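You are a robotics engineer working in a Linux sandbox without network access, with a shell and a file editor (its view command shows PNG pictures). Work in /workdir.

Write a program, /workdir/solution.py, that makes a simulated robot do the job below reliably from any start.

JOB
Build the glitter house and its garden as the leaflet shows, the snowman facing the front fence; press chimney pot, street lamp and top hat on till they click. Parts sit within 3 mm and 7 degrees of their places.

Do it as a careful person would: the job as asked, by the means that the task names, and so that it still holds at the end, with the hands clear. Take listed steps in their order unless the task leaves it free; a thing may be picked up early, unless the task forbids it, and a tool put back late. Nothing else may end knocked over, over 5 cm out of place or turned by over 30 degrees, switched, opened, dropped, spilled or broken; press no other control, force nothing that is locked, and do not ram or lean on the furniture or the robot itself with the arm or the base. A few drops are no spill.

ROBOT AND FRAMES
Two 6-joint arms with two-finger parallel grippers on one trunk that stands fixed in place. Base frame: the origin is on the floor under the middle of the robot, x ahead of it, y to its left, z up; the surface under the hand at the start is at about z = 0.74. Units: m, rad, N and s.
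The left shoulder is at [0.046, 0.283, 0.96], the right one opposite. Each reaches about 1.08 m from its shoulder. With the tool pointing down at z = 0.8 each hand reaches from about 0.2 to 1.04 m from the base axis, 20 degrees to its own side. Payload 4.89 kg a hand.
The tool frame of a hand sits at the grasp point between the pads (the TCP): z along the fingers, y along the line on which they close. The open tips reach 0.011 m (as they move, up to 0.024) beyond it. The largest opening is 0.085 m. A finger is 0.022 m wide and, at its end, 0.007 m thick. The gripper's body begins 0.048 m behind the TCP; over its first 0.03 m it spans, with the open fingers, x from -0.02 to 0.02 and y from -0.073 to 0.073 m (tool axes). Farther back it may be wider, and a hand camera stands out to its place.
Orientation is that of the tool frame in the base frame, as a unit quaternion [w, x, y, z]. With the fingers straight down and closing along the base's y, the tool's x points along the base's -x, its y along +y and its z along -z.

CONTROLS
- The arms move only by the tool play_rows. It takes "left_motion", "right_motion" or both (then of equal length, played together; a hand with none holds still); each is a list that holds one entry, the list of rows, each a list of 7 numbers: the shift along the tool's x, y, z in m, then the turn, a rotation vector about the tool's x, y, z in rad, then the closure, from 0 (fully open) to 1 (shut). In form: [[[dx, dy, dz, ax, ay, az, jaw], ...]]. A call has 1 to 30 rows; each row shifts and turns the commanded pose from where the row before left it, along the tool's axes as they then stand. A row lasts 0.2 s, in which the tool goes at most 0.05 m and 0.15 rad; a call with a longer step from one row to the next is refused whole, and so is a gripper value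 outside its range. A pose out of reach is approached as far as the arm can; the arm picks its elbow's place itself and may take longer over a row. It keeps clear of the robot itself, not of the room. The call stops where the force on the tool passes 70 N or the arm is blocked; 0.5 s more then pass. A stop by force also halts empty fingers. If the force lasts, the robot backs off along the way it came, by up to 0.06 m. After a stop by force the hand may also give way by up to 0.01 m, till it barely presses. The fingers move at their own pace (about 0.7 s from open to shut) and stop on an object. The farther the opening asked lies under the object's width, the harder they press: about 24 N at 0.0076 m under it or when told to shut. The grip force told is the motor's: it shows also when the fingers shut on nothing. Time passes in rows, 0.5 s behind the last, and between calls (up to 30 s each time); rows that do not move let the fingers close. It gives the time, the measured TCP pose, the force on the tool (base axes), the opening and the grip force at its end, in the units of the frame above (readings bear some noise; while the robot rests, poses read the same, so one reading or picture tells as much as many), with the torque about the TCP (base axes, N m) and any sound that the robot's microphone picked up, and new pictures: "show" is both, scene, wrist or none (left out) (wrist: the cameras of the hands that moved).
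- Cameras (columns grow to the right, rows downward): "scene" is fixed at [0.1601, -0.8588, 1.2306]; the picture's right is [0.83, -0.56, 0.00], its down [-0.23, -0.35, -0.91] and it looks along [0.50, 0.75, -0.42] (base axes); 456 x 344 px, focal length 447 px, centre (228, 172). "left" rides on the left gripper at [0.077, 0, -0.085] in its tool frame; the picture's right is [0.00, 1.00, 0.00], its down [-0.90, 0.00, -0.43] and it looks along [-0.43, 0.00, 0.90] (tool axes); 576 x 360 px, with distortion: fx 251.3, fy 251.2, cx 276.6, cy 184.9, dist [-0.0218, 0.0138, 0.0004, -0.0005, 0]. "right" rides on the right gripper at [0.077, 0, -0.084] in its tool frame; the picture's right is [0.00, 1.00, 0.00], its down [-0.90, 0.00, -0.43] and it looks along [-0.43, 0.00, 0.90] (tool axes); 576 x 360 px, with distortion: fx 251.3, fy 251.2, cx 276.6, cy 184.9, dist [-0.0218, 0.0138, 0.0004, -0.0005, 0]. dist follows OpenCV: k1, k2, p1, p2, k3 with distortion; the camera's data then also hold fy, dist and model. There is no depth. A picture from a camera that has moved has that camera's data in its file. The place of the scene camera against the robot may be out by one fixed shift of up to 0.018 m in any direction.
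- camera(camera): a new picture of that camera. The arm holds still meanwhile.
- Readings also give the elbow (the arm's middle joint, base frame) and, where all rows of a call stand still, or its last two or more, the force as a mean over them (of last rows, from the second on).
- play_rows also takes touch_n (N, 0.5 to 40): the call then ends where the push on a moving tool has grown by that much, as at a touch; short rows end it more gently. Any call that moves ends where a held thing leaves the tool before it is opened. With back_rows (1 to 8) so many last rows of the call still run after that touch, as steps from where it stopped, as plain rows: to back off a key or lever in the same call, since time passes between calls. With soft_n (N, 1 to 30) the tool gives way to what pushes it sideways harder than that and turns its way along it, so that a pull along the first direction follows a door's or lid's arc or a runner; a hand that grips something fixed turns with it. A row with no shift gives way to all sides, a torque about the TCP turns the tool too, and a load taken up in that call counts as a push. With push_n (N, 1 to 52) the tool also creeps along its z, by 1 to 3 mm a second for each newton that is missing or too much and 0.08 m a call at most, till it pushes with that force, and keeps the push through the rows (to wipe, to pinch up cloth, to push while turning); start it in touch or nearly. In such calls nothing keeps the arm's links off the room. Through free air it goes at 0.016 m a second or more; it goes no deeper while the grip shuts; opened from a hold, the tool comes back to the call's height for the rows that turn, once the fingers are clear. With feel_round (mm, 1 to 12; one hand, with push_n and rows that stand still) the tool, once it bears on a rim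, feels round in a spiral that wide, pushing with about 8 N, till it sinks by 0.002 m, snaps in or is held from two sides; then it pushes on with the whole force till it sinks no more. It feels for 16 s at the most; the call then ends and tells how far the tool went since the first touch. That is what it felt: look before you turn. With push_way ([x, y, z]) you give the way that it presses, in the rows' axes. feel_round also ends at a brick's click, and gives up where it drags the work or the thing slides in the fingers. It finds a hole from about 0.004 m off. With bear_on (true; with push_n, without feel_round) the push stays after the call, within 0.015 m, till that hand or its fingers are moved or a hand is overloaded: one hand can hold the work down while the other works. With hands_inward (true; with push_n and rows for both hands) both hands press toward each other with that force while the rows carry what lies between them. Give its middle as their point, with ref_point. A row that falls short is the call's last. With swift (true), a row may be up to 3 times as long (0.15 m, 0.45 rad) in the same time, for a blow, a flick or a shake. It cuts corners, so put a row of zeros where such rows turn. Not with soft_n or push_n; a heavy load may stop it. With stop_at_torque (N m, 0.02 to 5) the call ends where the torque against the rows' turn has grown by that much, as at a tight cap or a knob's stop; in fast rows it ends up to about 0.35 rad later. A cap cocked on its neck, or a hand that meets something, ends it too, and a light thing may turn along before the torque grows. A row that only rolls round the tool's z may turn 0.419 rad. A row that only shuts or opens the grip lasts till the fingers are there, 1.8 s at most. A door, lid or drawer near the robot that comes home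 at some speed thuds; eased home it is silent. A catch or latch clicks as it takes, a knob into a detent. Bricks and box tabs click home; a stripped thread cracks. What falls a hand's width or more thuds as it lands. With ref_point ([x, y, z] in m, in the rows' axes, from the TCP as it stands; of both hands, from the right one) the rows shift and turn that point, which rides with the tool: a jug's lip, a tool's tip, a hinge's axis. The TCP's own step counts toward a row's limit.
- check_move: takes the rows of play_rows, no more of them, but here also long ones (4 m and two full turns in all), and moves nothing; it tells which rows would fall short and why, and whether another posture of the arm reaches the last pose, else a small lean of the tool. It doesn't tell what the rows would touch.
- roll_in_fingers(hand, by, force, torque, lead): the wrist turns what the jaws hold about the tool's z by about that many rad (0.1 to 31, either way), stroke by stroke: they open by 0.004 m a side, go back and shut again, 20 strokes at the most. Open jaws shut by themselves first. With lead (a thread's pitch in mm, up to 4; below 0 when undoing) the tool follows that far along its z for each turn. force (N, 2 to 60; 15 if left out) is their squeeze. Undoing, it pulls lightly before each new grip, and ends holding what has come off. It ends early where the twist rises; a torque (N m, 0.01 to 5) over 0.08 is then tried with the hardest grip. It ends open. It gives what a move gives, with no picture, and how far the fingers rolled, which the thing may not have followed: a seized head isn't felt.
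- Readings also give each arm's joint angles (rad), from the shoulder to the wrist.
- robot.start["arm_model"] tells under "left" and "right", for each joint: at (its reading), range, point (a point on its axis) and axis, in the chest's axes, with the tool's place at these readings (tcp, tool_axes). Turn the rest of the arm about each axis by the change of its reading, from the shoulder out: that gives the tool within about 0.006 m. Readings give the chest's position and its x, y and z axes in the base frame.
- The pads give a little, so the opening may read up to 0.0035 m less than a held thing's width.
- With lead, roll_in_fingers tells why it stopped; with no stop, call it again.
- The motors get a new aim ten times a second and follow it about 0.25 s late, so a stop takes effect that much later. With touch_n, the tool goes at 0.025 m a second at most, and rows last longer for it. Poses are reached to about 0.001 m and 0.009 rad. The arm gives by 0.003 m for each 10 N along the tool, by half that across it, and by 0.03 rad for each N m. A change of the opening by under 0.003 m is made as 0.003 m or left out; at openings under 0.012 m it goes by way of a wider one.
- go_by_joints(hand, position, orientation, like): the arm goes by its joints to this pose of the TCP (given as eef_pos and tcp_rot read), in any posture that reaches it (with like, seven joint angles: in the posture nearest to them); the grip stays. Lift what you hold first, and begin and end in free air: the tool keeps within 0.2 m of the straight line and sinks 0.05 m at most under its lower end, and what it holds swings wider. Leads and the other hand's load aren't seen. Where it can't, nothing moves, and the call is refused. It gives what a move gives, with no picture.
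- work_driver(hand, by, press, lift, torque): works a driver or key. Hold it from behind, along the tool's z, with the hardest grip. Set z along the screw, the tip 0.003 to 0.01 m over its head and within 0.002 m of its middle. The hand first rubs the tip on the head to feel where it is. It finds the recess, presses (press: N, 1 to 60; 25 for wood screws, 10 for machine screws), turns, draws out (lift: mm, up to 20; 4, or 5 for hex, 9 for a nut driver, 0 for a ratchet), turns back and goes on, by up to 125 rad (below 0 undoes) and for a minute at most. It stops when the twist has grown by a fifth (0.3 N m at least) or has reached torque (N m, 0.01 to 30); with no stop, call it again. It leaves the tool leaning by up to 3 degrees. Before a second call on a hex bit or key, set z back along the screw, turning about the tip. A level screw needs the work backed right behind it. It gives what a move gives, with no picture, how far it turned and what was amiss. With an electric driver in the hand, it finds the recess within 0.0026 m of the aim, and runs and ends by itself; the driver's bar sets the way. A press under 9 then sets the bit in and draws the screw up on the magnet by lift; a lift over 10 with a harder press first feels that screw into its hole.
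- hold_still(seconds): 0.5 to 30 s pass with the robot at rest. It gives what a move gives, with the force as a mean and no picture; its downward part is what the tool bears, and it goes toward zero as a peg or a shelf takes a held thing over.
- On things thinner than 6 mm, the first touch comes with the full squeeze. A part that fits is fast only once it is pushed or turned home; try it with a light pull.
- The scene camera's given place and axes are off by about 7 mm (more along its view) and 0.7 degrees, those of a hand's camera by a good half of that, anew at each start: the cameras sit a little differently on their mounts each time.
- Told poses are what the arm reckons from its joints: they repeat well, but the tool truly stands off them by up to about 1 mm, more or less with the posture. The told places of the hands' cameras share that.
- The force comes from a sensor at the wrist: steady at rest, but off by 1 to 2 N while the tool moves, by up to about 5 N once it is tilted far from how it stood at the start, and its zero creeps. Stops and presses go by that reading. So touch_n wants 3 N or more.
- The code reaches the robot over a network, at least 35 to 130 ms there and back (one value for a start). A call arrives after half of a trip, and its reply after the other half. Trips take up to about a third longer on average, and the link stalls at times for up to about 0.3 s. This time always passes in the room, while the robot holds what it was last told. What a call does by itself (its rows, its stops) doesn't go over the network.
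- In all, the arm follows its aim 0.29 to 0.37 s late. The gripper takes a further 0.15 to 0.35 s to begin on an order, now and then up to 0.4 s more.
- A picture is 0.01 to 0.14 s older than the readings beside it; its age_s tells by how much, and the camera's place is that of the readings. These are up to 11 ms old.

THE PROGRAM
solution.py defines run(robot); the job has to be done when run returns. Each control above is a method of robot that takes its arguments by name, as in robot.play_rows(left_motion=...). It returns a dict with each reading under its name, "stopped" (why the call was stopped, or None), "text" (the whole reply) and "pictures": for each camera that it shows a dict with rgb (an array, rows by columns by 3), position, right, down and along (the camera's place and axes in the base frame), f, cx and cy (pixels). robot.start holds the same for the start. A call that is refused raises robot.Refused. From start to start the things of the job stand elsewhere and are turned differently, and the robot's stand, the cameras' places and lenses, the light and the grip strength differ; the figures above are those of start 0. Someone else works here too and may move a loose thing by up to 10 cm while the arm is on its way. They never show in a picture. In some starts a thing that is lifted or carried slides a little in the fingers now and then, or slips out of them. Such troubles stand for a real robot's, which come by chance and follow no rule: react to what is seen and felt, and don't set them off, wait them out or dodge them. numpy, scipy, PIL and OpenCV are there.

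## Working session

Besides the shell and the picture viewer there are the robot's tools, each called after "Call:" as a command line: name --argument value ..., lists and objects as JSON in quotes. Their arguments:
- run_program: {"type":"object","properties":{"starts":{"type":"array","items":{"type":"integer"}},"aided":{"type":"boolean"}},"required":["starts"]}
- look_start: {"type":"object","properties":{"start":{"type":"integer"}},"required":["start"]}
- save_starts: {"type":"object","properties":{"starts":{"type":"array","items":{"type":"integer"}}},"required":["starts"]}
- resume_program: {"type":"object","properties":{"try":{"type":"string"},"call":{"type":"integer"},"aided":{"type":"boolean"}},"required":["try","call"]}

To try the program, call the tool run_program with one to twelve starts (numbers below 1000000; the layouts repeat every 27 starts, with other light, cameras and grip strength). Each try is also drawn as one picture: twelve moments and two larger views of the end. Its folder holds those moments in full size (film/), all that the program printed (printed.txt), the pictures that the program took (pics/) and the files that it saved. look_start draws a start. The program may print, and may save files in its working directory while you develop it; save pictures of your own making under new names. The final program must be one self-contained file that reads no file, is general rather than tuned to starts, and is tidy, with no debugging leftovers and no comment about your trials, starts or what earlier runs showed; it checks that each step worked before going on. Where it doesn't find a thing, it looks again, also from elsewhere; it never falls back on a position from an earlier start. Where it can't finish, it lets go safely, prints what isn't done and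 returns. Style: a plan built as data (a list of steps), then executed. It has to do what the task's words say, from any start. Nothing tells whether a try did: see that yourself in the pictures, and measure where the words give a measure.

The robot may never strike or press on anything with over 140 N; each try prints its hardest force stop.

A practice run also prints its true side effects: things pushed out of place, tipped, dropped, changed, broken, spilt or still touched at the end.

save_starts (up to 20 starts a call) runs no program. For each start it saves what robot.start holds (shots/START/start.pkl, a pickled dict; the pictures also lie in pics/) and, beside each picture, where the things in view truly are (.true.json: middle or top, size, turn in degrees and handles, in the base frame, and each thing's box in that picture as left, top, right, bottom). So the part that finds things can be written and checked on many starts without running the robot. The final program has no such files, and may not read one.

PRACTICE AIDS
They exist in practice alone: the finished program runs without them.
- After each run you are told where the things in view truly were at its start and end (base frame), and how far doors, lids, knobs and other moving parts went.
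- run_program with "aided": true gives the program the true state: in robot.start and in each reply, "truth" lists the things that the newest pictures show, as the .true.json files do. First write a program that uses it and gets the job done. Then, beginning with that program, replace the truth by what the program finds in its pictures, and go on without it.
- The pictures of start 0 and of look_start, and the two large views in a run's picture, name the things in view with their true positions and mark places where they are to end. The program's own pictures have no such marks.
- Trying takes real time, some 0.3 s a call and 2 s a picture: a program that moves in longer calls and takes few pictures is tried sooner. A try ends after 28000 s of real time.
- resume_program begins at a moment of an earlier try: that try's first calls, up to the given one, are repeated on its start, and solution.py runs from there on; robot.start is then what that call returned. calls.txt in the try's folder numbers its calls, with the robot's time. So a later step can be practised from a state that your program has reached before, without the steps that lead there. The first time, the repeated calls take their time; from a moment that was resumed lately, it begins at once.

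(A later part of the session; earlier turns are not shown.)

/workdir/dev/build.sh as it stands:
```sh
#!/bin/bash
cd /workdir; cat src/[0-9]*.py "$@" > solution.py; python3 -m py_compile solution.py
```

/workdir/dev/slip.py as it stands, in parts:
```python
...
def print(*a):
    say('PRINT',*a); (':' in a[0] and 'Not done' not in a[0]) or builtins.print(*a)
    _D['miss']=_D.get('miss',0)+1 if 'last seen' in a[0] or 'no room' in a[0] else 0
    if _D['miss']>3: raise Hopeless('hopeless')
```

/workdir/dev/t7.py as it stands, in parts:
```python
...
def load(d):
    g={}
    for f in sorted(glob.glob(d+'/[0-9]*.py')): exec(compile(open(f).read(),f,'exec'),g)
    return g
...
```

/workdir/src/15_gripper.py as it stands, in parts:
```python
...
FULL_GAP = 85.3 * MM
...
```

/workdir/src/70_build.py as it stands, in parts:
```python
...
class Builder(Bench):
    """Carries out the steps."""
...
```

```bash
cd /workdir; cat src/50_hand.py src/60_plan.py src/65_steps.py
```

```text
# ---------------------------------------------------------------------------- the arms

LENS = np.array([0.077, 0, -0.085])
LENS_ALONG = unit([-0.43, 0, 0.903])
LENS_DOWN = unit([-0.903, 0, -0.43])


def tool_axes(yaw, tilt=0.0):
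    """The tool turned about the vertical, its fingers tilted away from its camera's side."""
    return yawed(yaw) @ pitched(-tilt) @ DOWN


def viewing(target, yaw, tilt, distance, height=-0.25):
    """The tool pose from which the camera sees the target at this height in its picture."""
    axes = tool_axes(yaw, tilt)
    return pose(target - axes @ (LENS + unit(LENS_ALONG + height * LENS_DOWN) * distance), axes)


class Arm:
    """The kinematics of one arm."""

    def __init__(self, start, side, base):
        model = start["arm_model"][side]
        chest = base @ pose(start["chest position"], np.array(start["chest axes"]).T)
        self.used = [i for i, axis in enumerate(model["axis"]) if any(axis)]
        self.home = np.array(model["at"])[self.used]
        self.limits = np.array(model["range"])[self.used]
        self.points = carry(chest, np.array(model["point"])[self.used])
        self.axes = unit(np.array(model["axis"])[self.used] @ chest[:3, :3].T)
        self.tool = chest @ pose(model["tcp"], np.array(model["tool_axes"]).T)

    def forward(self, joints):
        """The tool's pose, and each joint's place and axis."""
        moved, points, axes = np.eye(4), [], []
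        for point, axis, angle in zip(self.points, self.axes, joints - self.home):
            points.append(carry(moved, point))
            axes.append(moved[:3, :3] @ axis)
            moved = moved @ spun_about(pose(), point, axis * angle)
        return moved @ self.tool, np.array(points), np.array(axes)

    def bearing(self, place):
        """The direction of the arm's plane when the tool is at this place."""
        reach = place[:2] - self.points[0, :2]
        offset = (self.tool[:3, 3] - self.points[0]) @ self.axes[1]
        sideways = np.clip(offset / np.linalg.norm(reach), -1, 1)
        return math.atan2(reach[1], reach[0]) - math.asin(sideways)

    def angles(self, tool):
        """The tool's lean (two numbers) and its roll, counted as the wrist can reach it."""
        lean = swing(-UP, tool[:3, 2])
        roll = heading(turn(-lean) @ tool[:3, :3] @ DOWN)
        bearing = self.bearing(tool[:3, 3] - tool[:3, 2] * 0.24)
        return np.array([lean[0], lean[1], bearing + wrapped(roll - bearing)])

    def between(self, a, b, step, turn_step=0.12):
        """Poses after a up to b, along a straight line and without wrapping the wrist."""
        first, change = self.angles(a), self.angles(b) - self.angles(a)
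        way = b[:3, 3] - a[:3, 3]
        count = max(1, math.ceil(np.linalg.norm(way) / step),
                    math.ceil((np.linalg.norm(change[:2]) + abs(change[2])) / turn_step))
        poses = []
        for share in np.arange(1, count + 1) / count:
            lean_x, lean_y, roll = first + change * share
            poses.append(pose(a[:3, 3] + way * share, turn([lean_x, lean_y, 0]) @ tool_axes(roll)))
        return poses

    def solve(self, tool):
        """Whether the arm reaches the tool pose with ease."""
        joints = self.home.copy()
        stages = self.between(self.tool, tool, 0.2, 0.6)
        for goal in stages + [tool] * 4:
            now, points, axes = self.forward(joints)
            miss = np.r_[goal[:3, 3] - now[:3, 3], turn_vector(goal[:3, :3] @ now[:3, :3].T)]
            rates = np.c_[np.cross(axes, now[:3, 3] - points), axes].T
            change = np.linalg.solve(rates.T @ rates + 1e-4 * np.eye(6), rates.T @ miss)
            joints += change / max(1.0, abs(change).max())
        inside = np.all((joints > self.limits[:, 0] + 0.12) & (joints < self.limits[:, 1] - 0.12))
        bent = joints[2] > 0.4 and abs(math.sin(joints[4])) > 0.35
        return bool(inside and bent and abs(miss).max() < 2 * MM)


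class Hand:
    """Moves one hand and keeps its latest readings."""

    def __init__(self, robot, side):
        self.robot, self.side, self.camera = robot, side, Camera()
        self.sign = 1 if side == "left" else -1
        self.base = pose()
        self.arm = Arm(robot.start, side, self.base)
        self.jaw, self.holding, self.clicked = 0.0, False, False
        self.reach, self.barred = {}, []
        self.read(robot.start)
        self.aim = self.now

    def work_in(self, frame):
        """From now on all poses are given in this frame."""
        self.base, self.aim, self.now = (inverse(frame) @ p for p in (self.base, self.aim, self.now))
        self.arm, self.reach = Arm(self.robot.start, self.side, self.base), {}

    def parking(self):
        return self.base @ pose([0.38, 0.55 * self.sign, 1.1], DOWN)

    def read(self, reply):
        w, x, y, z = reply[self.side + "_tcp_rot"]
        axes = Rotation.from_quat([x, y, z, w]).as_matrix()
        self.now = self.base @ pose(reply[self.side + "_eef_pos"], axes)
        self.gap = reply[self.side + "_finger_gap"]
        self.force = np.array(reply[self.side + "_ft_force"])
        self.clicked |= any(sound in str(reply.get("heard")) for sound in ("snap", "click"))

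    def view(self):
        picture = self.robot.camera(camera=self.side)["pictures"][self.side]
        return View(picture, self.camera, self.base, self.now, self.gap)

    def motion(self, poses):
        """The rows that take the commanded pose through the poses."""
        steps = [inverse(a) @ b for a, b in zip([self.aim, *poses], poses)]
        rows = [[float(v) for v in (*s[:3, 3], *turn_vector(s[:3, :3]), self.jaw)] for s in steps]
        return {self.side + "_motion": [rows]}

    def strain(self, tool):
        """A small cost for a wrist that is rolled far round."""
        return 0.04 * (1 + unit(tool[:2, 1]) @ [0, -1])

    def reaches(self, tool):
        key = (*np.rint(tool[:3, 3] / 0.04), *np.rint(tool[:3, :3] * 30).ravel())
        if key not in self.reach:
            self.reach[key] = self.arm.solve(tool)
        near = (apart(tool, barred) for barred in self.barred)
        return self.reach[key] and not any(way < 0.05 and angle < 0.35 for way, angle in near)

    def commands(self, kind, frame):
        """Whether the hand can stand upright over the part."""
        return self.arm.solve(pose(middle_of(kind, frame) + 0.05 * UP, DOWN))

    def confirms(self, tool):
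        """Asks the robot whether the arm keeps clear of its body there, with some room to spare."""
        spare = shifted(tool, 15 * MM * unit((self.base - tool)[:3, 3]))
        poses = [*self.arm.between(self.aim, raised(spare, 0.08), 0.25, 0.6), spare]
        if "fall short" in self.robot.check_move(**self.motion(poses))["text"]:
            self.barred.append(tool)
            return False
        return True

    def play(self, poses, **options):
        """Takes the commanded pose through the poses, a row each. Returns why it stopped."""
        for first in range(0, len(poses), 30):
            batch = poses[first:first + 30]
            reply = self.robot.play_rows(**self.motion(batch), **options)
            self.read(reply)
            self.track_aim(batch, reply["stopped"], options)
            if self.holding and (reply["stopped"] or not self.pinches()):
                self.check_hold()
            if reply["stopped"]:
                return reply["stopped"]
        return None

    def pinches(self):
        """Whether something keeps the fingers from closing as far as they were told."""
        return self.gap > (1 - self.jaw) * FULL_GAP + 1.4 * MM

    def check_hold(self):
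        """Makes sure that the part is still held, if only by a narrower place than before."""
        for tighter in (0, 5 * MM):
            self.jaw = min(1.0, self.jaw + tighter / FULL_GAP)
            self.read(self.robot.play_rows(**self.motion([self.aim] * 3)))
            if self.pinches():
                return
        self.holding = False
        raise Trouble(f"the part left the {self.side} hand")

    def track_aim(self, batch, stopped, options):
        """Keeps the idea of the commanded pose in step with where the tool turns out to be."""
        way = -UP if "push_n" in options else unit(batch[-1][:3, 3] - self.aim[:3, 3])
        self.aim = batch[-1]
        if stopped or "push_n" in options:
            self.aim = shifted(self.aim, way * ((self.now - self.aim)[:3, 3] @ way))
        miss = (self.now - self.aim)[:3, 3]
        twist = turn_vector(self.now[:3, :3] @ self.aim[:3, :3].T)
        reset = "soft_n" in options or "measured" in (stopped or "")
        if reset or np.linalg.norm(miss) > 2.5 * MM or np.linalg.norm(twist) > 1.5 * DEG:
            self.aim = self.now
        elif way.any() and not options:
            self.aim = pose(self.aim[:3, 3] + 0.25 * miss, turn(0.15 * twist) @ self.aim[:3, :3])

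    def move(self, goal, step=0.04):
        """Goes to the goal in a straight line through free air."""
        for slack in (2 * MM, 2 * MM, 3.5 * MM):
            stopped = self.play(self.arm.between(self.aim, goal, step))
            if stopped:
                raise Trouble(f"the {self.side} hand was stopped: {stopped}")
            if abs(self.now - goal)[:3, 3].max() < slack and abs(self.now - goal).max() < 15 * slack:
                return
        self.barred.append(goal)
        raise Trouble(f"the {self.side} hand cannot reach its goal")

    def feel_to(self, goal, step=2 * MM, **options):
        """Goes toward the goal till it touches something. Returns whether it did."""
        return bool(self.play(self.arm.between(self.aim, goal, step), touch_n=4, **options))

    def reach_down(self, width):
        """Sinks till the fingertips will just clear the floor once they have closed to the width."""
        start = self.aim
        growth = (tip_reach(width) - tip_reach(self.gap)) * -start[2, 2] + 0.5 * MM
        if self.feel_to(raised(start, -growth - 3.5 * MM), MM):
            self.move(raised(self.aim, growth))
        else:
            self.move(raised(start, -3 * MM))

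    def lift_off(self):
        """Lifts the held part clear, giving way where it sticks in a slot."""
        top = self.now[2, 3] + 12 * MM
        for give in ({}, {"soft_n": 1.5}, {"soft_n": 1.5}):
            if give:
                self.play([self.aim] * 6, **give)
            if not self.feel_to(raised(self.aim, top - self.aim[2, 3]), **give):
                return
        raise Trouble("it is stuck")

    def push(self, force, **options):
        """Presses straight down for a moment."""
        way = [float(v) for v in -UP @ self.aim[:3, :3]]
        self.play([self.aim] * 5, push_n=force, push_way=way, **options)

    def open_to(self, gap):
        self.holding = False
        self.jaw = float(np.clip(1 - gap / FULL_GAP, 0, 1))
        self.play([self.aim])

    def travel(self, goal, relief, load=np.zeros((0, 3)), opening=None):
        """Goes to the goal: straight up as far as needed, across, and straight down."""
        gaps = {whole_mm(self.gap), whole_mm(self.gap if opening is None else opening)}
        sagging = load - 10 * MM * UP @ goal[:3, :3]
        skin = np.vstack([load, sagging, *map(hand_skin, gaps)])
        ends = [raised(p, relief.lift([p], skin)) for p in (self.aim, goal)]
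        extra = relief.lift(self.arm.between(*ends, 0.012), skin)
        first, last = (raised(p, extra) for p in ends)
        pace = 0.03 if self.holding else 0.04
        if first[2, 3] > self.aim[2, 3] + 2 * MM:
            self.move(first, step=0.012)
        if opening is not None:
            self.open_to(opening)
        if last[2, 3] > goal[2, 3] + 2 * MM:
            self.move(last, pace)
            self.move(goal, step=0.012)
        else:
            self.move(goal, pace)


# ---------------------------------------------------------------------------- planning the moves

Berth = namedtuple("Berth", "cost tool opening")
Move = namedtuple("Move", "cost width held take leave")
NO_BERTH = Berth(math.inf, None, None)
NO_MOVE = Move(math.inf, None, None, None, None)
MOST_COST, DEAD_END = 14, 9
PICK_MARGINS, PLACE_MARGINS = (3, 4, 6, 9), (3, 5, 8)

# Somewhere to take a part to, with a guess at what it will cost to go on from there.
Stop = namedtuple("Stop", "cost frame fit aside", defaults=((0, 0),))


@functools.lru_cache(None)
def grips(kind):
    """The ways to hold a part: their costs, widths (mm) and tool poses in the part's frame."""
    found = []
    for rank, (width, ways, half, bottom, top) in enumerate(HOLDS[kind]):
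        patch = lattice((-half, bottom), (half, top), 1).reshape(-1, 2)
        step, most = (2, 130) if half < 5 else (5, 50)
        stances = [pose(axes=yawed(way * DEG)) for way in ways]
        if ways is ENDS:
            most, stances = 0, [pose(MIDDLES[kind], turn([way * DEG, 0, 0])) for way in ways]
        for pitch in range(-most, most + 1, 10):
            axes = tool_axes(0, pitch * DEG)
            across, along = (patch @ axes[::2, ::2]).T
            sideways = 1.5 * step * np.arange(-12, 13) + across.mean()
            for x, tip in itertools.product(sideways, np.arange(along.max() + 6, along.min(), -step)):
                touched = (abs(across - x) < PAD_HALF / MM - 2) & (along < tip - 1) & (along > tip - 30)
                if touched.sum() < 4:
                    continue
                spread = math.sqrt(12 * (across[touched].var() + along[touched].var()))
                cost = (0.3 * rank + (6 / spread) ** 2 + ((across[touched].mean() - x) / 20) ** 2
                        + (patch[touched, 0].mean() / 35) ** 2 + (tip - along[touched].max() > 8) * 0.1)
                tool = pose(axes @ [x * MM, 0, tip * MM - tip_reach(width * MM)], axes)
                found += [(cost, width, stance @ tool) for stance in stances]
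    return [np.array(column) for column in zip(*found)]


@functools.lru_cache(None)
def grips_cleanly(kind, index):
    """Whether the hand touches the part only where this grip means it to."""
    _, widths, tools = grips(kind)
    skin = carry(tools[index], hand_skin(int(widths[index]) + 4))
    plays = (-2, 2) if kind == "street lamp" and abs(tools[index][2, 1]) < 0.5 else (0,)
    return clearance(skin, [Body(SHAPES[kind], pose(UP * play * MM)) for play in plays], 2 * MM) > 1.2 * MM


def felt_depth(kind, frame):
    """How much deeper than by sight alone the fingers get beside the part by feeling for the floor.
    Only a flat part that lies on its face needs that."""
    return 2 * MM if kind in PANELS and abs(frame[2, 0]) > 0.8 else 0


def by_edges(kind, held):
    """Whether a part at this pose in the tool frame is a flat one that is held by its edges."""
    return kind in PANELS and abs(held[1, 1]) > 0.5


def stance_costs(tools):
    """Prefers an upright hand whose jaws close level."""
    lean = np.arccos(np.clip(-tools[..., 2, 2], -1, 1)) / DEG
    cost = 0.4 * (lean / 60) ** 2 + 3 * tools[..., 2, 1] ** 2
    return np.where((lean < 68) & (abs(tools[..., 2, 1]) < 0.4), cost, math.inf)


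def best_berth(hand, reliefs, tools, width, margins):
    """Of some tool poses, the one that leaves most room for the jaws: when they are opened by one
    of the margins in the first relief, and when they are closed to the width in the second."""
    costs = stance_costs(tools)
    tools, costs, options = tools[np.isfinite(costs)], costs[np.isfinite(costs)], []
    closed = reliefs[1].room(carry_all(tools, hand_skin(width)))
    tools, costs, closed = tools[closed > 0], costs[closed > 0], closed[closed > 0]
    for opening in {min(width + 2 * margin, whole_mm(FULL_GAP)) for margin in margins}:
        skin = hand_skin(opening) + UP * (tip_reach(width * MM) - tip_reach(opening * MM))
        rooms = np.minimum(reliefs[0].room(carry_all(tools, skin)), closed + 1)
        options += [Berth(cost + 4 / room ** 2 + 0.002 * (opening - width) + hand.strain(tool),
                          tool, opening * MM) for tool, cost, room in zip(tools, costs, rooms) if room]
    options.sort(key=lambda berth: berth.cost)
    return next((berth for berth in options if hand.reaches(berth.tool)), NO_BERTH)


class Stand:
    """A part at one place in the relief of the others, with the room that each grip has there.
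    The jaws may stand askew by some degrees, and then turn the part as they close."""

    def __init__(self, hand, kind, frame, others, margins, skews=(0,)):
        frame = raised(frame, felt_depth(kind, frame) * (margins is PICK_MARGINS))
        self.hand, self.kind, self.margins = hand, kind, margins
        self.relief, self.rest = Relief([*others.parts, Body(SHAPES[kind], frame)]), others
        frames = [equivalents(kind, spun_about(frame, middle_of(kind, frame), UP * skew * DEG))
                  for skew in skews]
        self.tools = np.vstack(frames)[None] @ grips(kind)[2][:, None]
        self.least_costs = stance_costs(self.tools).min(1) + 0.1
        self.berths = {}

    def berth(self, index):
        if index not in self.berths:
            self.berths[index] = best_berth(self.hand, (self.relief, self.rest), self.tools[index],
                                            int(grips(self.kind)[1][index]), self.margins)
        return self.berths[index]


def cheapest_move(source, target, limit, whim):
    """The cheapest grip under the limit that suits both stands; whim stirs the choice a little."""
    costs, widths, tools = grips(source.kind)
    costs = costs + whim * np.random.default_rng().random(len(costs))
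    bounds = costs + source.least_costs + target.least_costs
    best = NO_MOVE._replace(cost=limit)
    for index in np.argsort(bounds):
        if bounds[index] >= best.cost:
            break
        if grips_cleanly(source.kind, index):
            cost = costs[index] + source.berth(index).cost
            if cost + target.least_costs[index] < best.cost > cost + target.berth(index).cost:
                best = Move(cost + target.berth(index).cost, widths[index] * MM, inverse(tools[index]),
                            source.berth(index), target.berth(index))
    return best if best.take else NO_MOVE


def best_move(source, target, limit, whim):
    """The cheapest move under the limit whose ends the robot confirms to be in reach."""
    while True:
        move = cheapest_move(source, target, limit, whim)
        if not move.take or all(source.hand.confirms(end.tool) for end in (move.take, move.leave)):
            return move
        source.berths, target.berths = {}, {}


def best_route(source, stops, whim):
    """The stop that costs least in all, and the move to it. Where a flat part would be laid down,
    the move that takes it on from there is worked out too."""
    def stand(frame, margins):
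        return Stand(source.hand, source.kind, frame, source.rest, margins)

    ends = [(stop.cost, stand(stop.frame, PLACE_MARGINS)) for stop in stops
            if source.kind in PANELS and stop.fit is SLOT]
    limit, best = math.inf, (None, NO_MOVE)
    for stop in stops:
        if limit - stop.cost > 1:
            target = stand(raised(stop.frame, stop.fit.spare * MM), PLACE_MARGINS)
            move, extra = best_move(source, target, min(limit - stop.cost, MOST_COST), whim), 0
            if move.take and ends and stop.fit is REST:
                rest, extra = stand(stop.frame, PICK_MARGINS), DEAD_END
                for cost, end in ends:
                    head = (cost > 0) * 1.5 - 2
                    extra = min(extra, head + best_move(rest, end, extra - head, 0).cost)
            if move.cost + stop.cost + max(extra, 0) < limit:
                limit, best = move.cost + stop.cost + max(extra, 0) - 0.2, (stop, move)
    return best


def pushes(hand, kind, frame, others):
    """Level strokes of the shut fingers that push the part some way over free ground: their costs,
    first tool poses and ways."""
    middle, points = middle_of(kind, frame), carry(frame, part_skin(kind))
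    relief = Relief([*others.parts, Body(SHAPES[kind], frame)])
    foot = 0.8 * points[points[:, 2] < middle[2]] + 0.2 * middle
    stances = [pose(axes=tool_axes(yaw * DEG, tilt * DEG)) @ pose(-UP * tip_reach(0))
               for yaw in range(0, 360, 30) for tilt in (0, 20, -20)]
    for angle, aside in itertools.product(range(0, 360, 30), np.array([0, 6, -6]) * MM):
        way, across = yawed(angle * DEG).T[:2]
        free = list(itertools.takewhile(
            lambda far: others.depth(foot + far * way).max() < 0 and (middle + far * way)[0] > -0.1,
            np.arange(5, 51, 5) * MM))
        along, beside = (points - middle) @ way, (points - middle) @ across - aside
        behind = along.min() - 17 * MM
        for stance in stances if len(free) > 2 else ():
            tool = shifted(stance, middle + behind * way + aside * across)
            skin = carry(tool, hand_skin(0))
            path = skin + np.arange(0, free[-1] - behind, 6 * MM)[:, None, None] * way
            rise = max(relief.depth(skin, 1).max(), others.depth(path, 1).max())
            met = (abs(beside) < 6 * MM) & (points[:, 2] > skin[:, 2].min() + rise + MM)
            if met.sum() > 3 and hand.reaches(raised(tool, rise)):
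                cost = stance_costs(tool) + hand.strain(tool) + 10 * (rise + abs(aside) - free[-1])
                yield cost, raised(tool, rise), way * (min(along[met].min(), 0) + free[-1] - behind)


def viewpoints(hand, kind, frame, others, level):
    """Two tool poses over a level that show much of the part from well apart; the snowman from
    its front."""
    relief, rest = Relief([*others, Body(SHAPES[kind], frame)], level), Relief(others)
    middle, points = middle_of(kind, frame), carry(frame, part_skin(kind))
    nearest = 0.125 + 1.6 * np.linalg.norm(points - middle, axis=1).max()
    options = []
    for yaw, tilt in itertools.product(range(-140, 141, 20), (5, 25, 38)):
        for distance in nearest + np.arange(0, 0.2, 0.025):
            tool = viewing(middle, yaw * DEG, tilt * DEG, distance)
            if not relief.lift([tool], hand_skin(whole_mm(hand.gap))):
                way = unit(carry(tool, LENS) - middle)
                lines = points[:, None] + np.outer(np.arange(0.012, 0.14, 0.004), way)
                seen = points[np.all(rest.depth(lines) < 0, 1) & (points[:, 2] > BOARD * MM)]
                area = len(np.unique(np.rint(np.cross(seen, way) / (6 * MM)), axis=0))
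                if kind == "snowman":
                    area *= 0.1 + max(0, -way @ frame[:3, 0])
                options.append((area / distance * (1 - hand.strain(tool)), way, tool))
                break
    options = [option for option in options if hand.reaches(option[2])]
    pairs = itertools.combinations(options, 2)
    best = max(pairs, key=lambda p: p[0][0] * p[1][0] * angle_between(p[0][1], p[1][1]) ** 2,
               default=())
    return sorted((tool for _, _, tool in best), key=lambda tool: abs(tool - hand.aim).sum())


# ---------------------------------------------------------------------------- the leaflet's steps

# How a part goes into its place: how deep (mm), its own shifts (mm) and turns (degrees) at which to try
# for the way in, whether to feel round for it, whether it clicks, and how far (mm) from its place
# it may then be seen. A part that is only laid down may be let go with some height (mm) to spare.
Fit = namedtuple("Fit", "depth probes feels clicks slack spare", defaults=(0,))
ROUND_ABOUT = sorted(((1.7 * (i + j / 2), 1.47 * j, 0) for i in range(-3, 4) for j in range(-3, 4)),
                     key=lambda p: (round(math.hypot(p[0] / 1.5, p[1]), 1), math.atan2(*p[:2])))
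SLOT = Fit(9, ((0, 0, 0), (1.5, 1.5, 0), (-1.5, -1.5, 0)), True, False, 4.5)
PEG = Fit(8, tuple(ROUND_ABOUT[:19]), False, True, 4.5)
TO_AND_FRO = ((0, 0, 0), *((side * x, 0, spin) for x, spin in (
    (0.9, 0), (1.8, 0), (0.5, 0.9), (0.5, -0.9), (1.4, 0.9), (1.4, -0.9), (2.8, 0)) for side in (1, -1)))
RIDGE = Fit(8, TO_AND_FRO, False, False, 3)
REST = Fit(4, ((0, 0, 0),), False, False, 0, 2.5)

# The part's foot goes to place (mm) and yaw (degrees) on the plate, or on another part. It comes
# down aside of that (mm) where it has to get past something.
Step = namedtuple("Step", "name kind side fit place yaw on aside", defaults=(0, None, (0, 0)))
PLAN = [
    Step("tea light", "tea light", "right", SLOT, (40, 30, -9)),
    Step("right wall", "side wall", "left", SLOT, (40, -4.5, -9), yaw=90),
    Step("left wall", "side wall", "left", SLOT, (40, 64.5, -9), yaw=90),
    Step("door gable", "door gable", "left", SLOT, (10, 30, -9), aside=(-4, 0)),
    Step("back gable", "back gable", "left", SLOT, (70, 30, -9), aside=(4, 0)),
    Step("roof", "roof", "right", RIDGE, (40, 30, 40.8)),
    Step("chimney pot", "chimney pot", "right", PEG, (0, 0, 70), on="roof"),
    Step("tall tree", "tall tree", "right", SLOT, (64, -50, -9)),
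    Step("back tree", "small tree", "right", SLOT, (64, -110, -9)),
    Step("left tree", "small tree", "right", SLOT, (-4, 96, -9), aside=(-3, 5)),
    Step("street lamp", "street lamp", "right", PEG, (*LAMP_PEG, 0)),
    Step("snowman", "snowman", "right", SLOT, (-4, -76, -9)),
    Step("top hat", "top hat", "right", PEG, (0, 0, 51), on="snowman"),
    Step("gate", "gate", "left", SLOT, (-64, 30, -9)),
    Step("right fence", "fence", "left", SLOT, (-64, -83, -9)),
    Step("middle fence", "fence", "left", SLOT, (-64, -24, -9)),
    Step("left fence", "fence", "left", SLOT, (-64, 84, -9)),
    Step("side fence", "fence", "left", SLOT, (-28, -127, -9), yaw=90),
]
STEPS = {step.name: step for step in PLAN}

# The work is inspected after each stage: before the roof hides the walls, and at the end.
STAGES = PLAN[:5], PLAN[5:]
```

```bash
cd /workdir; ls runs | tail -20; cut -c1-220 runs/044_start54/log.txt | sed -n 1,140p
```

```text
043_start2143
043_start2149
043_start2153
043_start2159
043_start2161
043_start2162
043_start2172
043_start2179
044_start2057
044_start51
044_start52
044_start53
044_start54
044_start55
044_start56
044_start57
044_start58
044_start59
044_start60
044_start61
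[14 25 25] cal share 1.00 [ 4.8 -1.3  0.8] t0 y-0 [0.  1.9 7.4]
[23 47 45] search v6 door gable 0.72 [  4.7 202.  -13. ] t0 y0
[23 47 45] search v6 back gable 0.69 [ 74.6 201.8 -13. ] t0 y0
[23 47 46] search v6 right wall 0.63 [ 74.5 294.7 -13. ] t0 y0
[23 47 46] search v6 left wall 0.61 [  4.6 295.1 -13. ] t0 y0
[23 47 47] search v6 gate 0.75 [-65.3 201.9 -13. ] t0 y0
[23 47 48] search v6 right fence 0.51 [  4.5 379.9 -13. ] t0 y-0
[23 47 49] search v6 middle fence 0.47 [-65.4 295.1 -13. ] t0 y0
[23 47 49] search v6 left fence 0.47 [-65.4 380.  -13. ] t0 y-0
[23 47 50] search v6 side fence 0.35 [ 74.4 379.9 -13. ] t0 y-0
[32 70 76] cal share 1.00 [ 5.9 -0.9 -0.7] t0 y-0 [-2.6  3.4  6.8]
[41 92 130] search v14 roof 0.69 [  47.4 -232.3  -13.3] t0 y-180
[41 92 151] search v14 tall tree 0.71 [ 102.4 -330.2  -11.1] t62 y20
[41 92 171] search v14 back tree 0.80 [  72.  -446.   -22.1] t0 y-0
[41 92 194] search v14 left tree 0.80 [-126.4 -350.4  -13.5] t0 y0
[41 92 228] search v14 snowman 0.46 [ -59.6 -270.4  -13.3] t0 y2
[41 92 243] search v14 street lamp 0.61 [-153.3 -234.6  -12. ] t82 y22
[41 92 282] search v14 tea light 0.59 [ -56.6 -190.4  -13.5] t0 y-176
[41 92 295] search v14 chimney pot 0.38 [ 112.4 -284.2   -4.1] t178 y179
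[41 92 302] search v14 top hat 0.59 [ -40.4 -433.5  -13.5] t0 y4
[50 139 341] close v18 chimney pot 0.46 [ 112.6 -283.8  -21.5] t0 y79 -
[50 139 341] == STEP tea light
[57 159 361] close v21 tea light 0.68 [ -56.7 -190.1  -12.9] t0 y-178 -
[59 159 368] move 0.8 take 0.1 lean 0 open 56 leave 0.1 lean 0 open 54 to [40. 30. -9.] t0 y0
[65 178 381] picked gap 37.3 f 7
[69 183 388] inhand v24 tea light 0.50 moved [-0.4 -0.2 -0.2] | prior - | fit -
[72 190 399]   touch [-0.6  0.  -0.1] [-0.3  0.3  0.3]
[79 204 411] close v25 tea light 0.60 [39.6 29.8 -9. ] t0 y4 -
[79 204 411] == STEP right wall
[87 225 427] close v28 right wall 0.64 [ 75.  295.1 -13. ] t0 y-0 -
[89 225 429] move 0.3 take 0.1 lean 0 open 23 leave 0.1 lean 0 open 21 to [40.  -4.5 -9. ] t0 y90
[96 244 442] picked gap 5.0 f 23
[98 250 447]   heard thud
[98 250 447]   stopped stopped in row 12 (left hand): the held thing left the tool; the commanded pose is now the measured one
[100 252 449]   MOVEFAIL [ 6.4 52.6 -3.1] 16.03861364037038 [ 0.8  1.1 -0.8] [ 40.2  -4.5 167.4] t180 y180
[100 252 449] PRINT right wall: the part left the left hand
[108 265 463] search v32 right wall 0.73 [ 54.1 101.7   2.3] t90 y-147
[113 279 475] close v35 right wall 0.72 [ 54.5 101.7   2.6] t90 y-147 -
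[115 279 489] move 3.7 take 1.3 lean 40 open 60 leave 0.3 lean 40 open 70 to [ -30.  -324.3    1. ] t90 y8
[122 300 504]   down [ 0.  -0.1 -3. ]
[124 304 512] picked gap 54.1 f 20
[128 312 523] inhand v38 side wall 0.63 moved [-0.1 -1.1  0.7] | prior - | fit -
[131 319 532]   touch [ 0.7 -1.1  3.9] [ 0.7  0.3 -0.2]
[140 337 550] close v40 right wall 0.73 [ -30.3 -325.9   -1.3] t90 y180 -
[144 337 560] move 9.5 take 0.3 lean 40 open 72 leave 4.2 lean 40 open 60 to [-30.  382.3   1. ] t90 y-172
[147 351 565]   text ['left hand out of reach, approached as far as the arm can: row 17 (row 17: joint 3 at its end (1 is at the shoulder); short by 0.004 m and 0.105 rad)']
[148 353 567]   text ['left hand out of reach, approached as far as the arm can: row 5 (row 5: joint 3 at its end (1 is at the shoulder); short by 0.003 m and 0.052 rad)']
[149 354 568]   text ['left hand out of reach, approached as far as the arm can: row 3 (row 3: joint 3 at its end (1 is at the shoulder); short by 0.003 m and 0.052 rad)']
[149 354 568]   MOVEFAIL [-2.1 13.9 14.4] 39.58735700148125 [ 0.2  0.9 -0.2] [ -30.  -370.6   48.6] t140 y-90
[149 354 568] PRINT right wall: the left hand cannot reach its goal
[159 368 583] cal share 1.00 [-0.1 -0.1  0.1] t0 y0 [0.  1.9 7.4]
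[165 383 600] close v47 right wall 0.74 [ -30.4 -325.6   -1.3] t90 y180 -
[166 383 622]   BARRED [ -21.  -379.7   18.6] t150 y-70 left hand would fall short: row 3, 4, 5, 6, 7, 8 (row 3: joint 3 at its end (1 is at the shoulder); short by 0.007 m and 0.384 rad; no clear posture r
[167 383 632]   BARRED [ -21.6 -366.8   21. ] t150 y125 left hand would fall short: row 3, 4 (row 3: joint 3 at its end (1 is at the shoulder); short by 0.011 m and 0.209 rad; no clear posture reaches the l
[173 442 705]   text ['left hand out of reach, approached as far as the arm can: row 4 (row 4: joint 3 at its end (1 is at the shoulder); short by 0.004 m and 0.0 rad)']
[174 443 706] NUDGE True [ -73.4 -329.    23. ] t160 y150
[182 459 721] close v50 right wall 0.76 [ -30.4 -325.5   -1.3] t90 y180 -
[187 498 807]   text ['left hand out of reach, approached as far as the arm can: row 4 (row 4: joint 3 at its end (1 is at the shoulder); short by 0.004 m and 0.0 rad)']
[188 499 808] NUDGE True [ -73.5 -328.8   23.1] t160 y150
[196 515 824] close v53 right wall 0.74 [ -30.5 -325.5   -1.3] t90 y180 -
[201 553 916]   text ['left hand out of reach, approached as far as the arm can: row 7 (row 7: joint 3 at its end (1 is at the shoulder); short by 0.004 m and 0.0 rad)']
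[201 553 916]   touch [-39.1  23.1   1.4] [1.1 2.7 1.9]
[202 554 918] NUDGE True [ -62.1 -333.    22.9] t160 y120
[210 570 937] close v56 right wall 0.76 [ -27.5 -327.7   -1.3] t90 y-180 -
[215 608 1027]   text ['left hand out of reach, approached as far as the arm can: row 7 (row 7: joint 3 at its end (1 is at the shoulder); short by 0.005 m and 0.0 rad)']
[215 608 1027]   touch [-39.8  24.    0.7] [-0.4 -0.3  1.1]
[216 609 1030] NUDGE True [ -55.7 -326.8   22.9] t160 y120
[226 626 1051] cal share 1.00 [-0.1 -0.1 -0.1] t0 y0 [0.  1.9 7.4]
[232 640 1069] close v63 right wall 0.76 [ -27.4 -327.9   -1.3] t90 y-180 -
[237 676 1159]   text ['left hand out of reach, approached as far as the arm can: row 3 (row 3: joint 3 at its end (1 is at the shoulder); short by 0.006 m and 0.0 rad)']
[238 678 1160] NUDGE True [ -68.  -323.9   22.5] t160 y90
[246 694 1179] close v66 right wall 0.74 [ -27.5 -328.1   -1.3] t90 y-180 -
[252 736 1270]   text ['left hand out of reach, approached as far as the arm can: row 2 (row 2: joint 3 at its end (1 is at the shoulder); short by 0.004 m and 0.0 rad)']
[253 737 1271] NUDGE True [ -69.1 -323.8   23.6] t160 y-90
[261 753 1292] close v69 right wall 0.74 [ -27.3 -328.2   -1.3] t90 y-180 -
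[266 791 1379]   text ['left hand out of reach, approached as far as the arm can: row 6 (row 6: joint 3 at its end (1 is at the shoulder); short by 0.005 m and 0.0 rad)']
[266 791 1379]   touch [-42.7  24.9   1. ] [-0.3  1.7  1.3]
[267 792 1382] NUDGE True [ -60.6 -331.2   23.3] t160 y120
[276 809 1399] close v72 right wall 0.77 [ -27.8 -328.5   -1.3] t90 y-179 -
[277 809 1411]   BARRED [ -26.9 -373.2   21.8] t140 y91 left hand would fall short: row 1, 2 (row 1: joint 3 at its end (1 is at the shoulder); short by 0.012 m and 0.052 rad; no clear posture reaches the l
[282 854 1501]   text ['left hand out of reach, approached as far as the arm can: row 3 (row 3: joint 3 at its end (1 is at the shoulder); short by 0.005 m and 0.0 rad)']
[283 855 1502] NUDGE True [ -74.7 -329.8   23.1] t160 y150
[293 871 1517] cal share 1.00 [-0.  -0.2 -0.1] t0 y-0 [0.  1.9 7.4]
[299 886 1533] close v79 right wall 0.75 [ -27.8 -328.4   -1.3] t90 y-179 -
[304 924 1621]   text ['left hand out of reach, approached as far as the arm can: row 3 (row 3: joint 3 at its end (1 is at the shoulder); short by 0.005 m and 0.0 rad)']
[305 925 1622] NUDGE True [ -74.3 -329.2   23.2] t160 y150
[313 941 1639] close v82 right wall 0.77 [ -27.5 -328.3   -1.4] t90 y-180 -
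[319 984 1729]   text ['left hand out of reach, approached as far as the arm can: row 2 (row 2: joint 3 at its end (1 is at the shoulder); short by 0.003 m and 0.0 rad)']
[320 984 1729] NUDGE True [ -68.7 -323.8   23.7] t160 y-90
[329 1002 1747] close v85 right wall 0.73 [ -27.8 -328.3   -1.2] t90 y-179 -
[334 1042 1873]   text ['left hand out of reach, approached as far as the arm can: row 2 (row 2: joint 3 at its end (1 is at the shoulder); short by 0.005 m and 0.0 rad)']
[335 1044 1874] NUDGE True [ -81.6 -332.9   23.3] t160 y150
[335 1044 1874] PRINT Stopped: the right wall would not go into its place
[338 1052 1882] PRINT Not done: right wall, left wall, door gable, back gable, roof, chimney pot, tall tree, back tree, left tree, street lamp, snowman, top hat, gate, right fence, middle fence, left fence, side fence
[338 1052 1882] END 288 MB
```

```bash
cd /workdir/dev; cat > /tmp/far.py <<'EOF'

_restored=Builder.find_plate
def _far(b):
    _restored(b)
    for h in b.hands.values(): h.aim=h.now
    h=b.hands['left']; h.jaw=1-h.gap/FULL_GAP
    b.hand=h
    b.where['right wall']=pickle.loads(base64.b64decode(FARWALL))
    _S['calls']=149
Builder.find_plate=_far
EOF
./py - <<'EOF'
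import pickle,base64
d=pickle.load(open('/workdir/runs/044_start54/v047.pkl','rb'))
w=d['other']['where']['right wall']; print(w, d['other']['call'])
open('/tmp/far.py','a').write('FARWALL=%r\n'%base64.b64encode(pickle.dumps(w)).decode())
EOF
UNTIL="left wall" ./py resume.py 044_start54 "right wall" /tmp/far.py; sed -n 145,152p ../runs/044_start54/calls.txt | cut -c1-150
```

```text
[[-6.00469708e-03  9.99978083e-01  2.78869817e-03 -3.02565358e-02]
 [ 2.63953937e-05  2.78890695e-03 -9.99996111e-01 -3.25939884e-01]
 [-9.99981971e-01 -6.00460011e-03 -4.31413566e-05 -1.33753279e-03]
 [ 0.00000000e+00  0.00000000e+00  0.00000000e+00  1.00000000e+00]] 163
call 79
145 345.0 s play_rows
146 346.7 s play_rows
147 350.8 s play_rows
148 352.6 s play_rows
149 353.9 s play_rows
150 355.1 s play_rows
151 358.1 s play_rows
152 359.3 s play_rows
```

Call:
resume_program --try "044_start54" --call 149

```text
start 54: the program ran to its end; ended at 519 s after 73 calls; force stops 0; side effects: none; picture: runs/045_start54/film.png
truly, at the start (base frame, m): side wall middle [0.736, 0.205, 0.778], turned -90.0 degrees; side wall middle [0.666, 0.205, 0.778], turned -90.0 degrees; back gable middle [0.736, 0.112, 0.798], turned -90.0 degrees; door gable middle [0.666, 0.112, 0.798], turned -90.0 degrees; garden gate middle [0.596, 0.112, 0.772], turned -90.0 degrees; picket fence middle [0.596, 0.205, 0.769], turned -90.0 degrees; picket fence middle [0.596, 0.29, 0.769], turned -90.0 degrees; picket fence middle [0.666, 0.29, 0.769], turned -90.0 degrees; picket fence middle [0.736, 0.29, 0.769], turned -90.0 degrees; small glitter tree middle [0.534, -0.44, 0.777], turned -29.0 degrees; small glitter tree middle [0.733, -0.536, 0.768], turned -26.0 degrees; tall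 glitter tree middle [0.792, -0.415, 0.767], turned -75.0 degrees; battery tea light middle [0.604, -0.28, 0.769], turned 149.0 degrees; glitter roof middle [0.708, -0.322, 0.788], turned -90.0 degrees; snowman middle [0.601, -0.36, 0.778], turned -90.0 degrees; chimney pot middle [0.773, -0.374, 0.748], turned 173.0 degrees
truly, at the end (base frame, m): side wall middle [0.701, -0.094, 0.782], turned -180.0 degrees; side wall middle [0.701, -0.025, 0.782], turned 0.0 degrees; back gable middle [0.736, 0.112, 0.798], turned -90.0 degrees; door gable middle [0.666, 0.112, 0.798], turned -90.0 degrees; garden gate middle [0.596, 0.112, 0.772], turned -90.0 degrees; picket fence middle [0.596, 0.205, 0.769], turned -90.0 degrees; picket fence middle [0.596, 0.29, 0.769], turned -90.0 degrees; picket fence middle [0.666, 0.29, 0.769], turned -90.0 degrees; picket fence middle [0.736, 0.29, 0.769], turned -90.0 degrees; small glitter tree middle [0.534, -0.44, 0.777], turned -29.0 degrees; small glitter tree middle [0.733, -0.536, 0.768], turned -26.0 degrees; tall glitter tree middle [0.792, -0.415, 0.767], turned -75.0 degrees; battery tea light middle [0.701, -0.06, 0.773], turned 147.0 degrees; glitter roof middle [0.708, -0.322, 0.788], turned -90.0 degrees; snowman middle [0.601, -0.36, 0.778], turned -90.0 degrees; chimney pot middle [0.773, -0.374, 0.748], turned 173.0 degrees
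CRASH try: _run(Spy(robot))
         ~~~~^^^^^^^^^^^^
  File "solution.py", line 2282, in run
    builder.carry_out(step)
    ~~~~~~~~~~~~~~~~~^^^^^^
  File "solution.py", line 2374, in _carry
    if step.name=='left wall': raise _Enough()
                               ^^^^^^^^^^^^^^^
<run_path>._Enough
```

```bash
cd /workdir; cut -c1-220 runs/045_start54/log.txt | head -50
```

```text
[149 0 330] == STEP right wall
[159 380 358] close v2 right wall 0.70 [ -30.1 -325.    -1. ] t90 y-180 -
[161 380 362] move 1.2 take 0.3 lean 40 open 72 leave 0.4 lean 50 open 70 to [40.  -4.5 -9. ] t0 y-90
[169 401 380]   touch [ 0.  -0.6  2.6] [-2.2  2.3  1.2]
[170 402 381]   down [ 0.1  0.  -1.3]
[172 405 387] picked gap 54.1 f 20
[176 412 398] inhand v5 side wall 0.78 moved [ 0.   0.9 -1.3] | prior - | fit -
[179 419 408]   touch [ 1.2 -0.6 12.5] [ 3.4 -1.   1.1]
[180 421 412]   push 8 [ 1.3 -0.3 12.3] [ 2.3 -1.6  8.7]
[181 424 420]   stopped stopped in row 5 (right hand): it sank and bears again, or is held from two sides; the commanded pose is now the measured one
[182 425 423]   push 10 feel_round [ 0.5 -0.7  4.3] [ 3.2 -1.5  1.1]
[189 441 439] close v6 right wall 0.67 [40.1 -4.6 -9. ] t0 y90 -
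[189 441 439] == STEP left wall
[197 461 458] close v9 left wall 0.53 [  5. 295. -13.] t0 y0 -
[199 461 460] move 0.3 take 0.1 lean 0 open 23 leave 0.1 lean 0 open 21 to [40.  64.5 -9. ] t0 y90
[206 480 478] picked gap 5.0 f 23
[212 494 499]   touch [0.5 0.1 9.5] [ 0.5  0.  -0.8]
[213 496 504]   push 8 [ 0.7 -0.   9.5] [-0.5  0.7  7.1]
[214 502 519]   stopped stopped in row 5 (left hand): it sank and bears again, or is held from two sides; the commanded pose is now the measured one
[215 503 521]   push 10 feel_round [ 1.8  2.9 -0.5] [0.3 0.8 0.1]
[222 519 536] close v12 left wall 0.60 [39.9 64.6 -9. ] t0 y90 -
[222 519 536] Traceback (most recent call last):
  File "solution.py", line 2354, in run
    try: _run(Spy(robot))
         ~~~~^^^^^^^^^^^^
  File "solution.py", line 2282, in run
    builder.carry_out(step)
    ~~~~~~~~~~~~~~~~~^^^^^^
  File "solution.py", line 2374, in _carry
    if step.name=='left wall': raise _Enough()
                               ^^^^^^^^^^^^^^^
<run_path>._Enough

[222 519 536] END 226 MB
```

```bash
cd /workdir; dev/build.sh; wc -l solution.py; tail -5 solution.py; cp solution.py bak/solution_046.py
```

```text
2290 solution.py
        print(f"Stopped: {trouble}")
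    with contextlib.suppress(Trouble, robot.Refused):
        builder.finish()
    missing = [step.name for step in PLAN if step.name not in builder.done]
    print("Not done: " + ", ".join(missing) if missing else "The house and its garden are built.")
```

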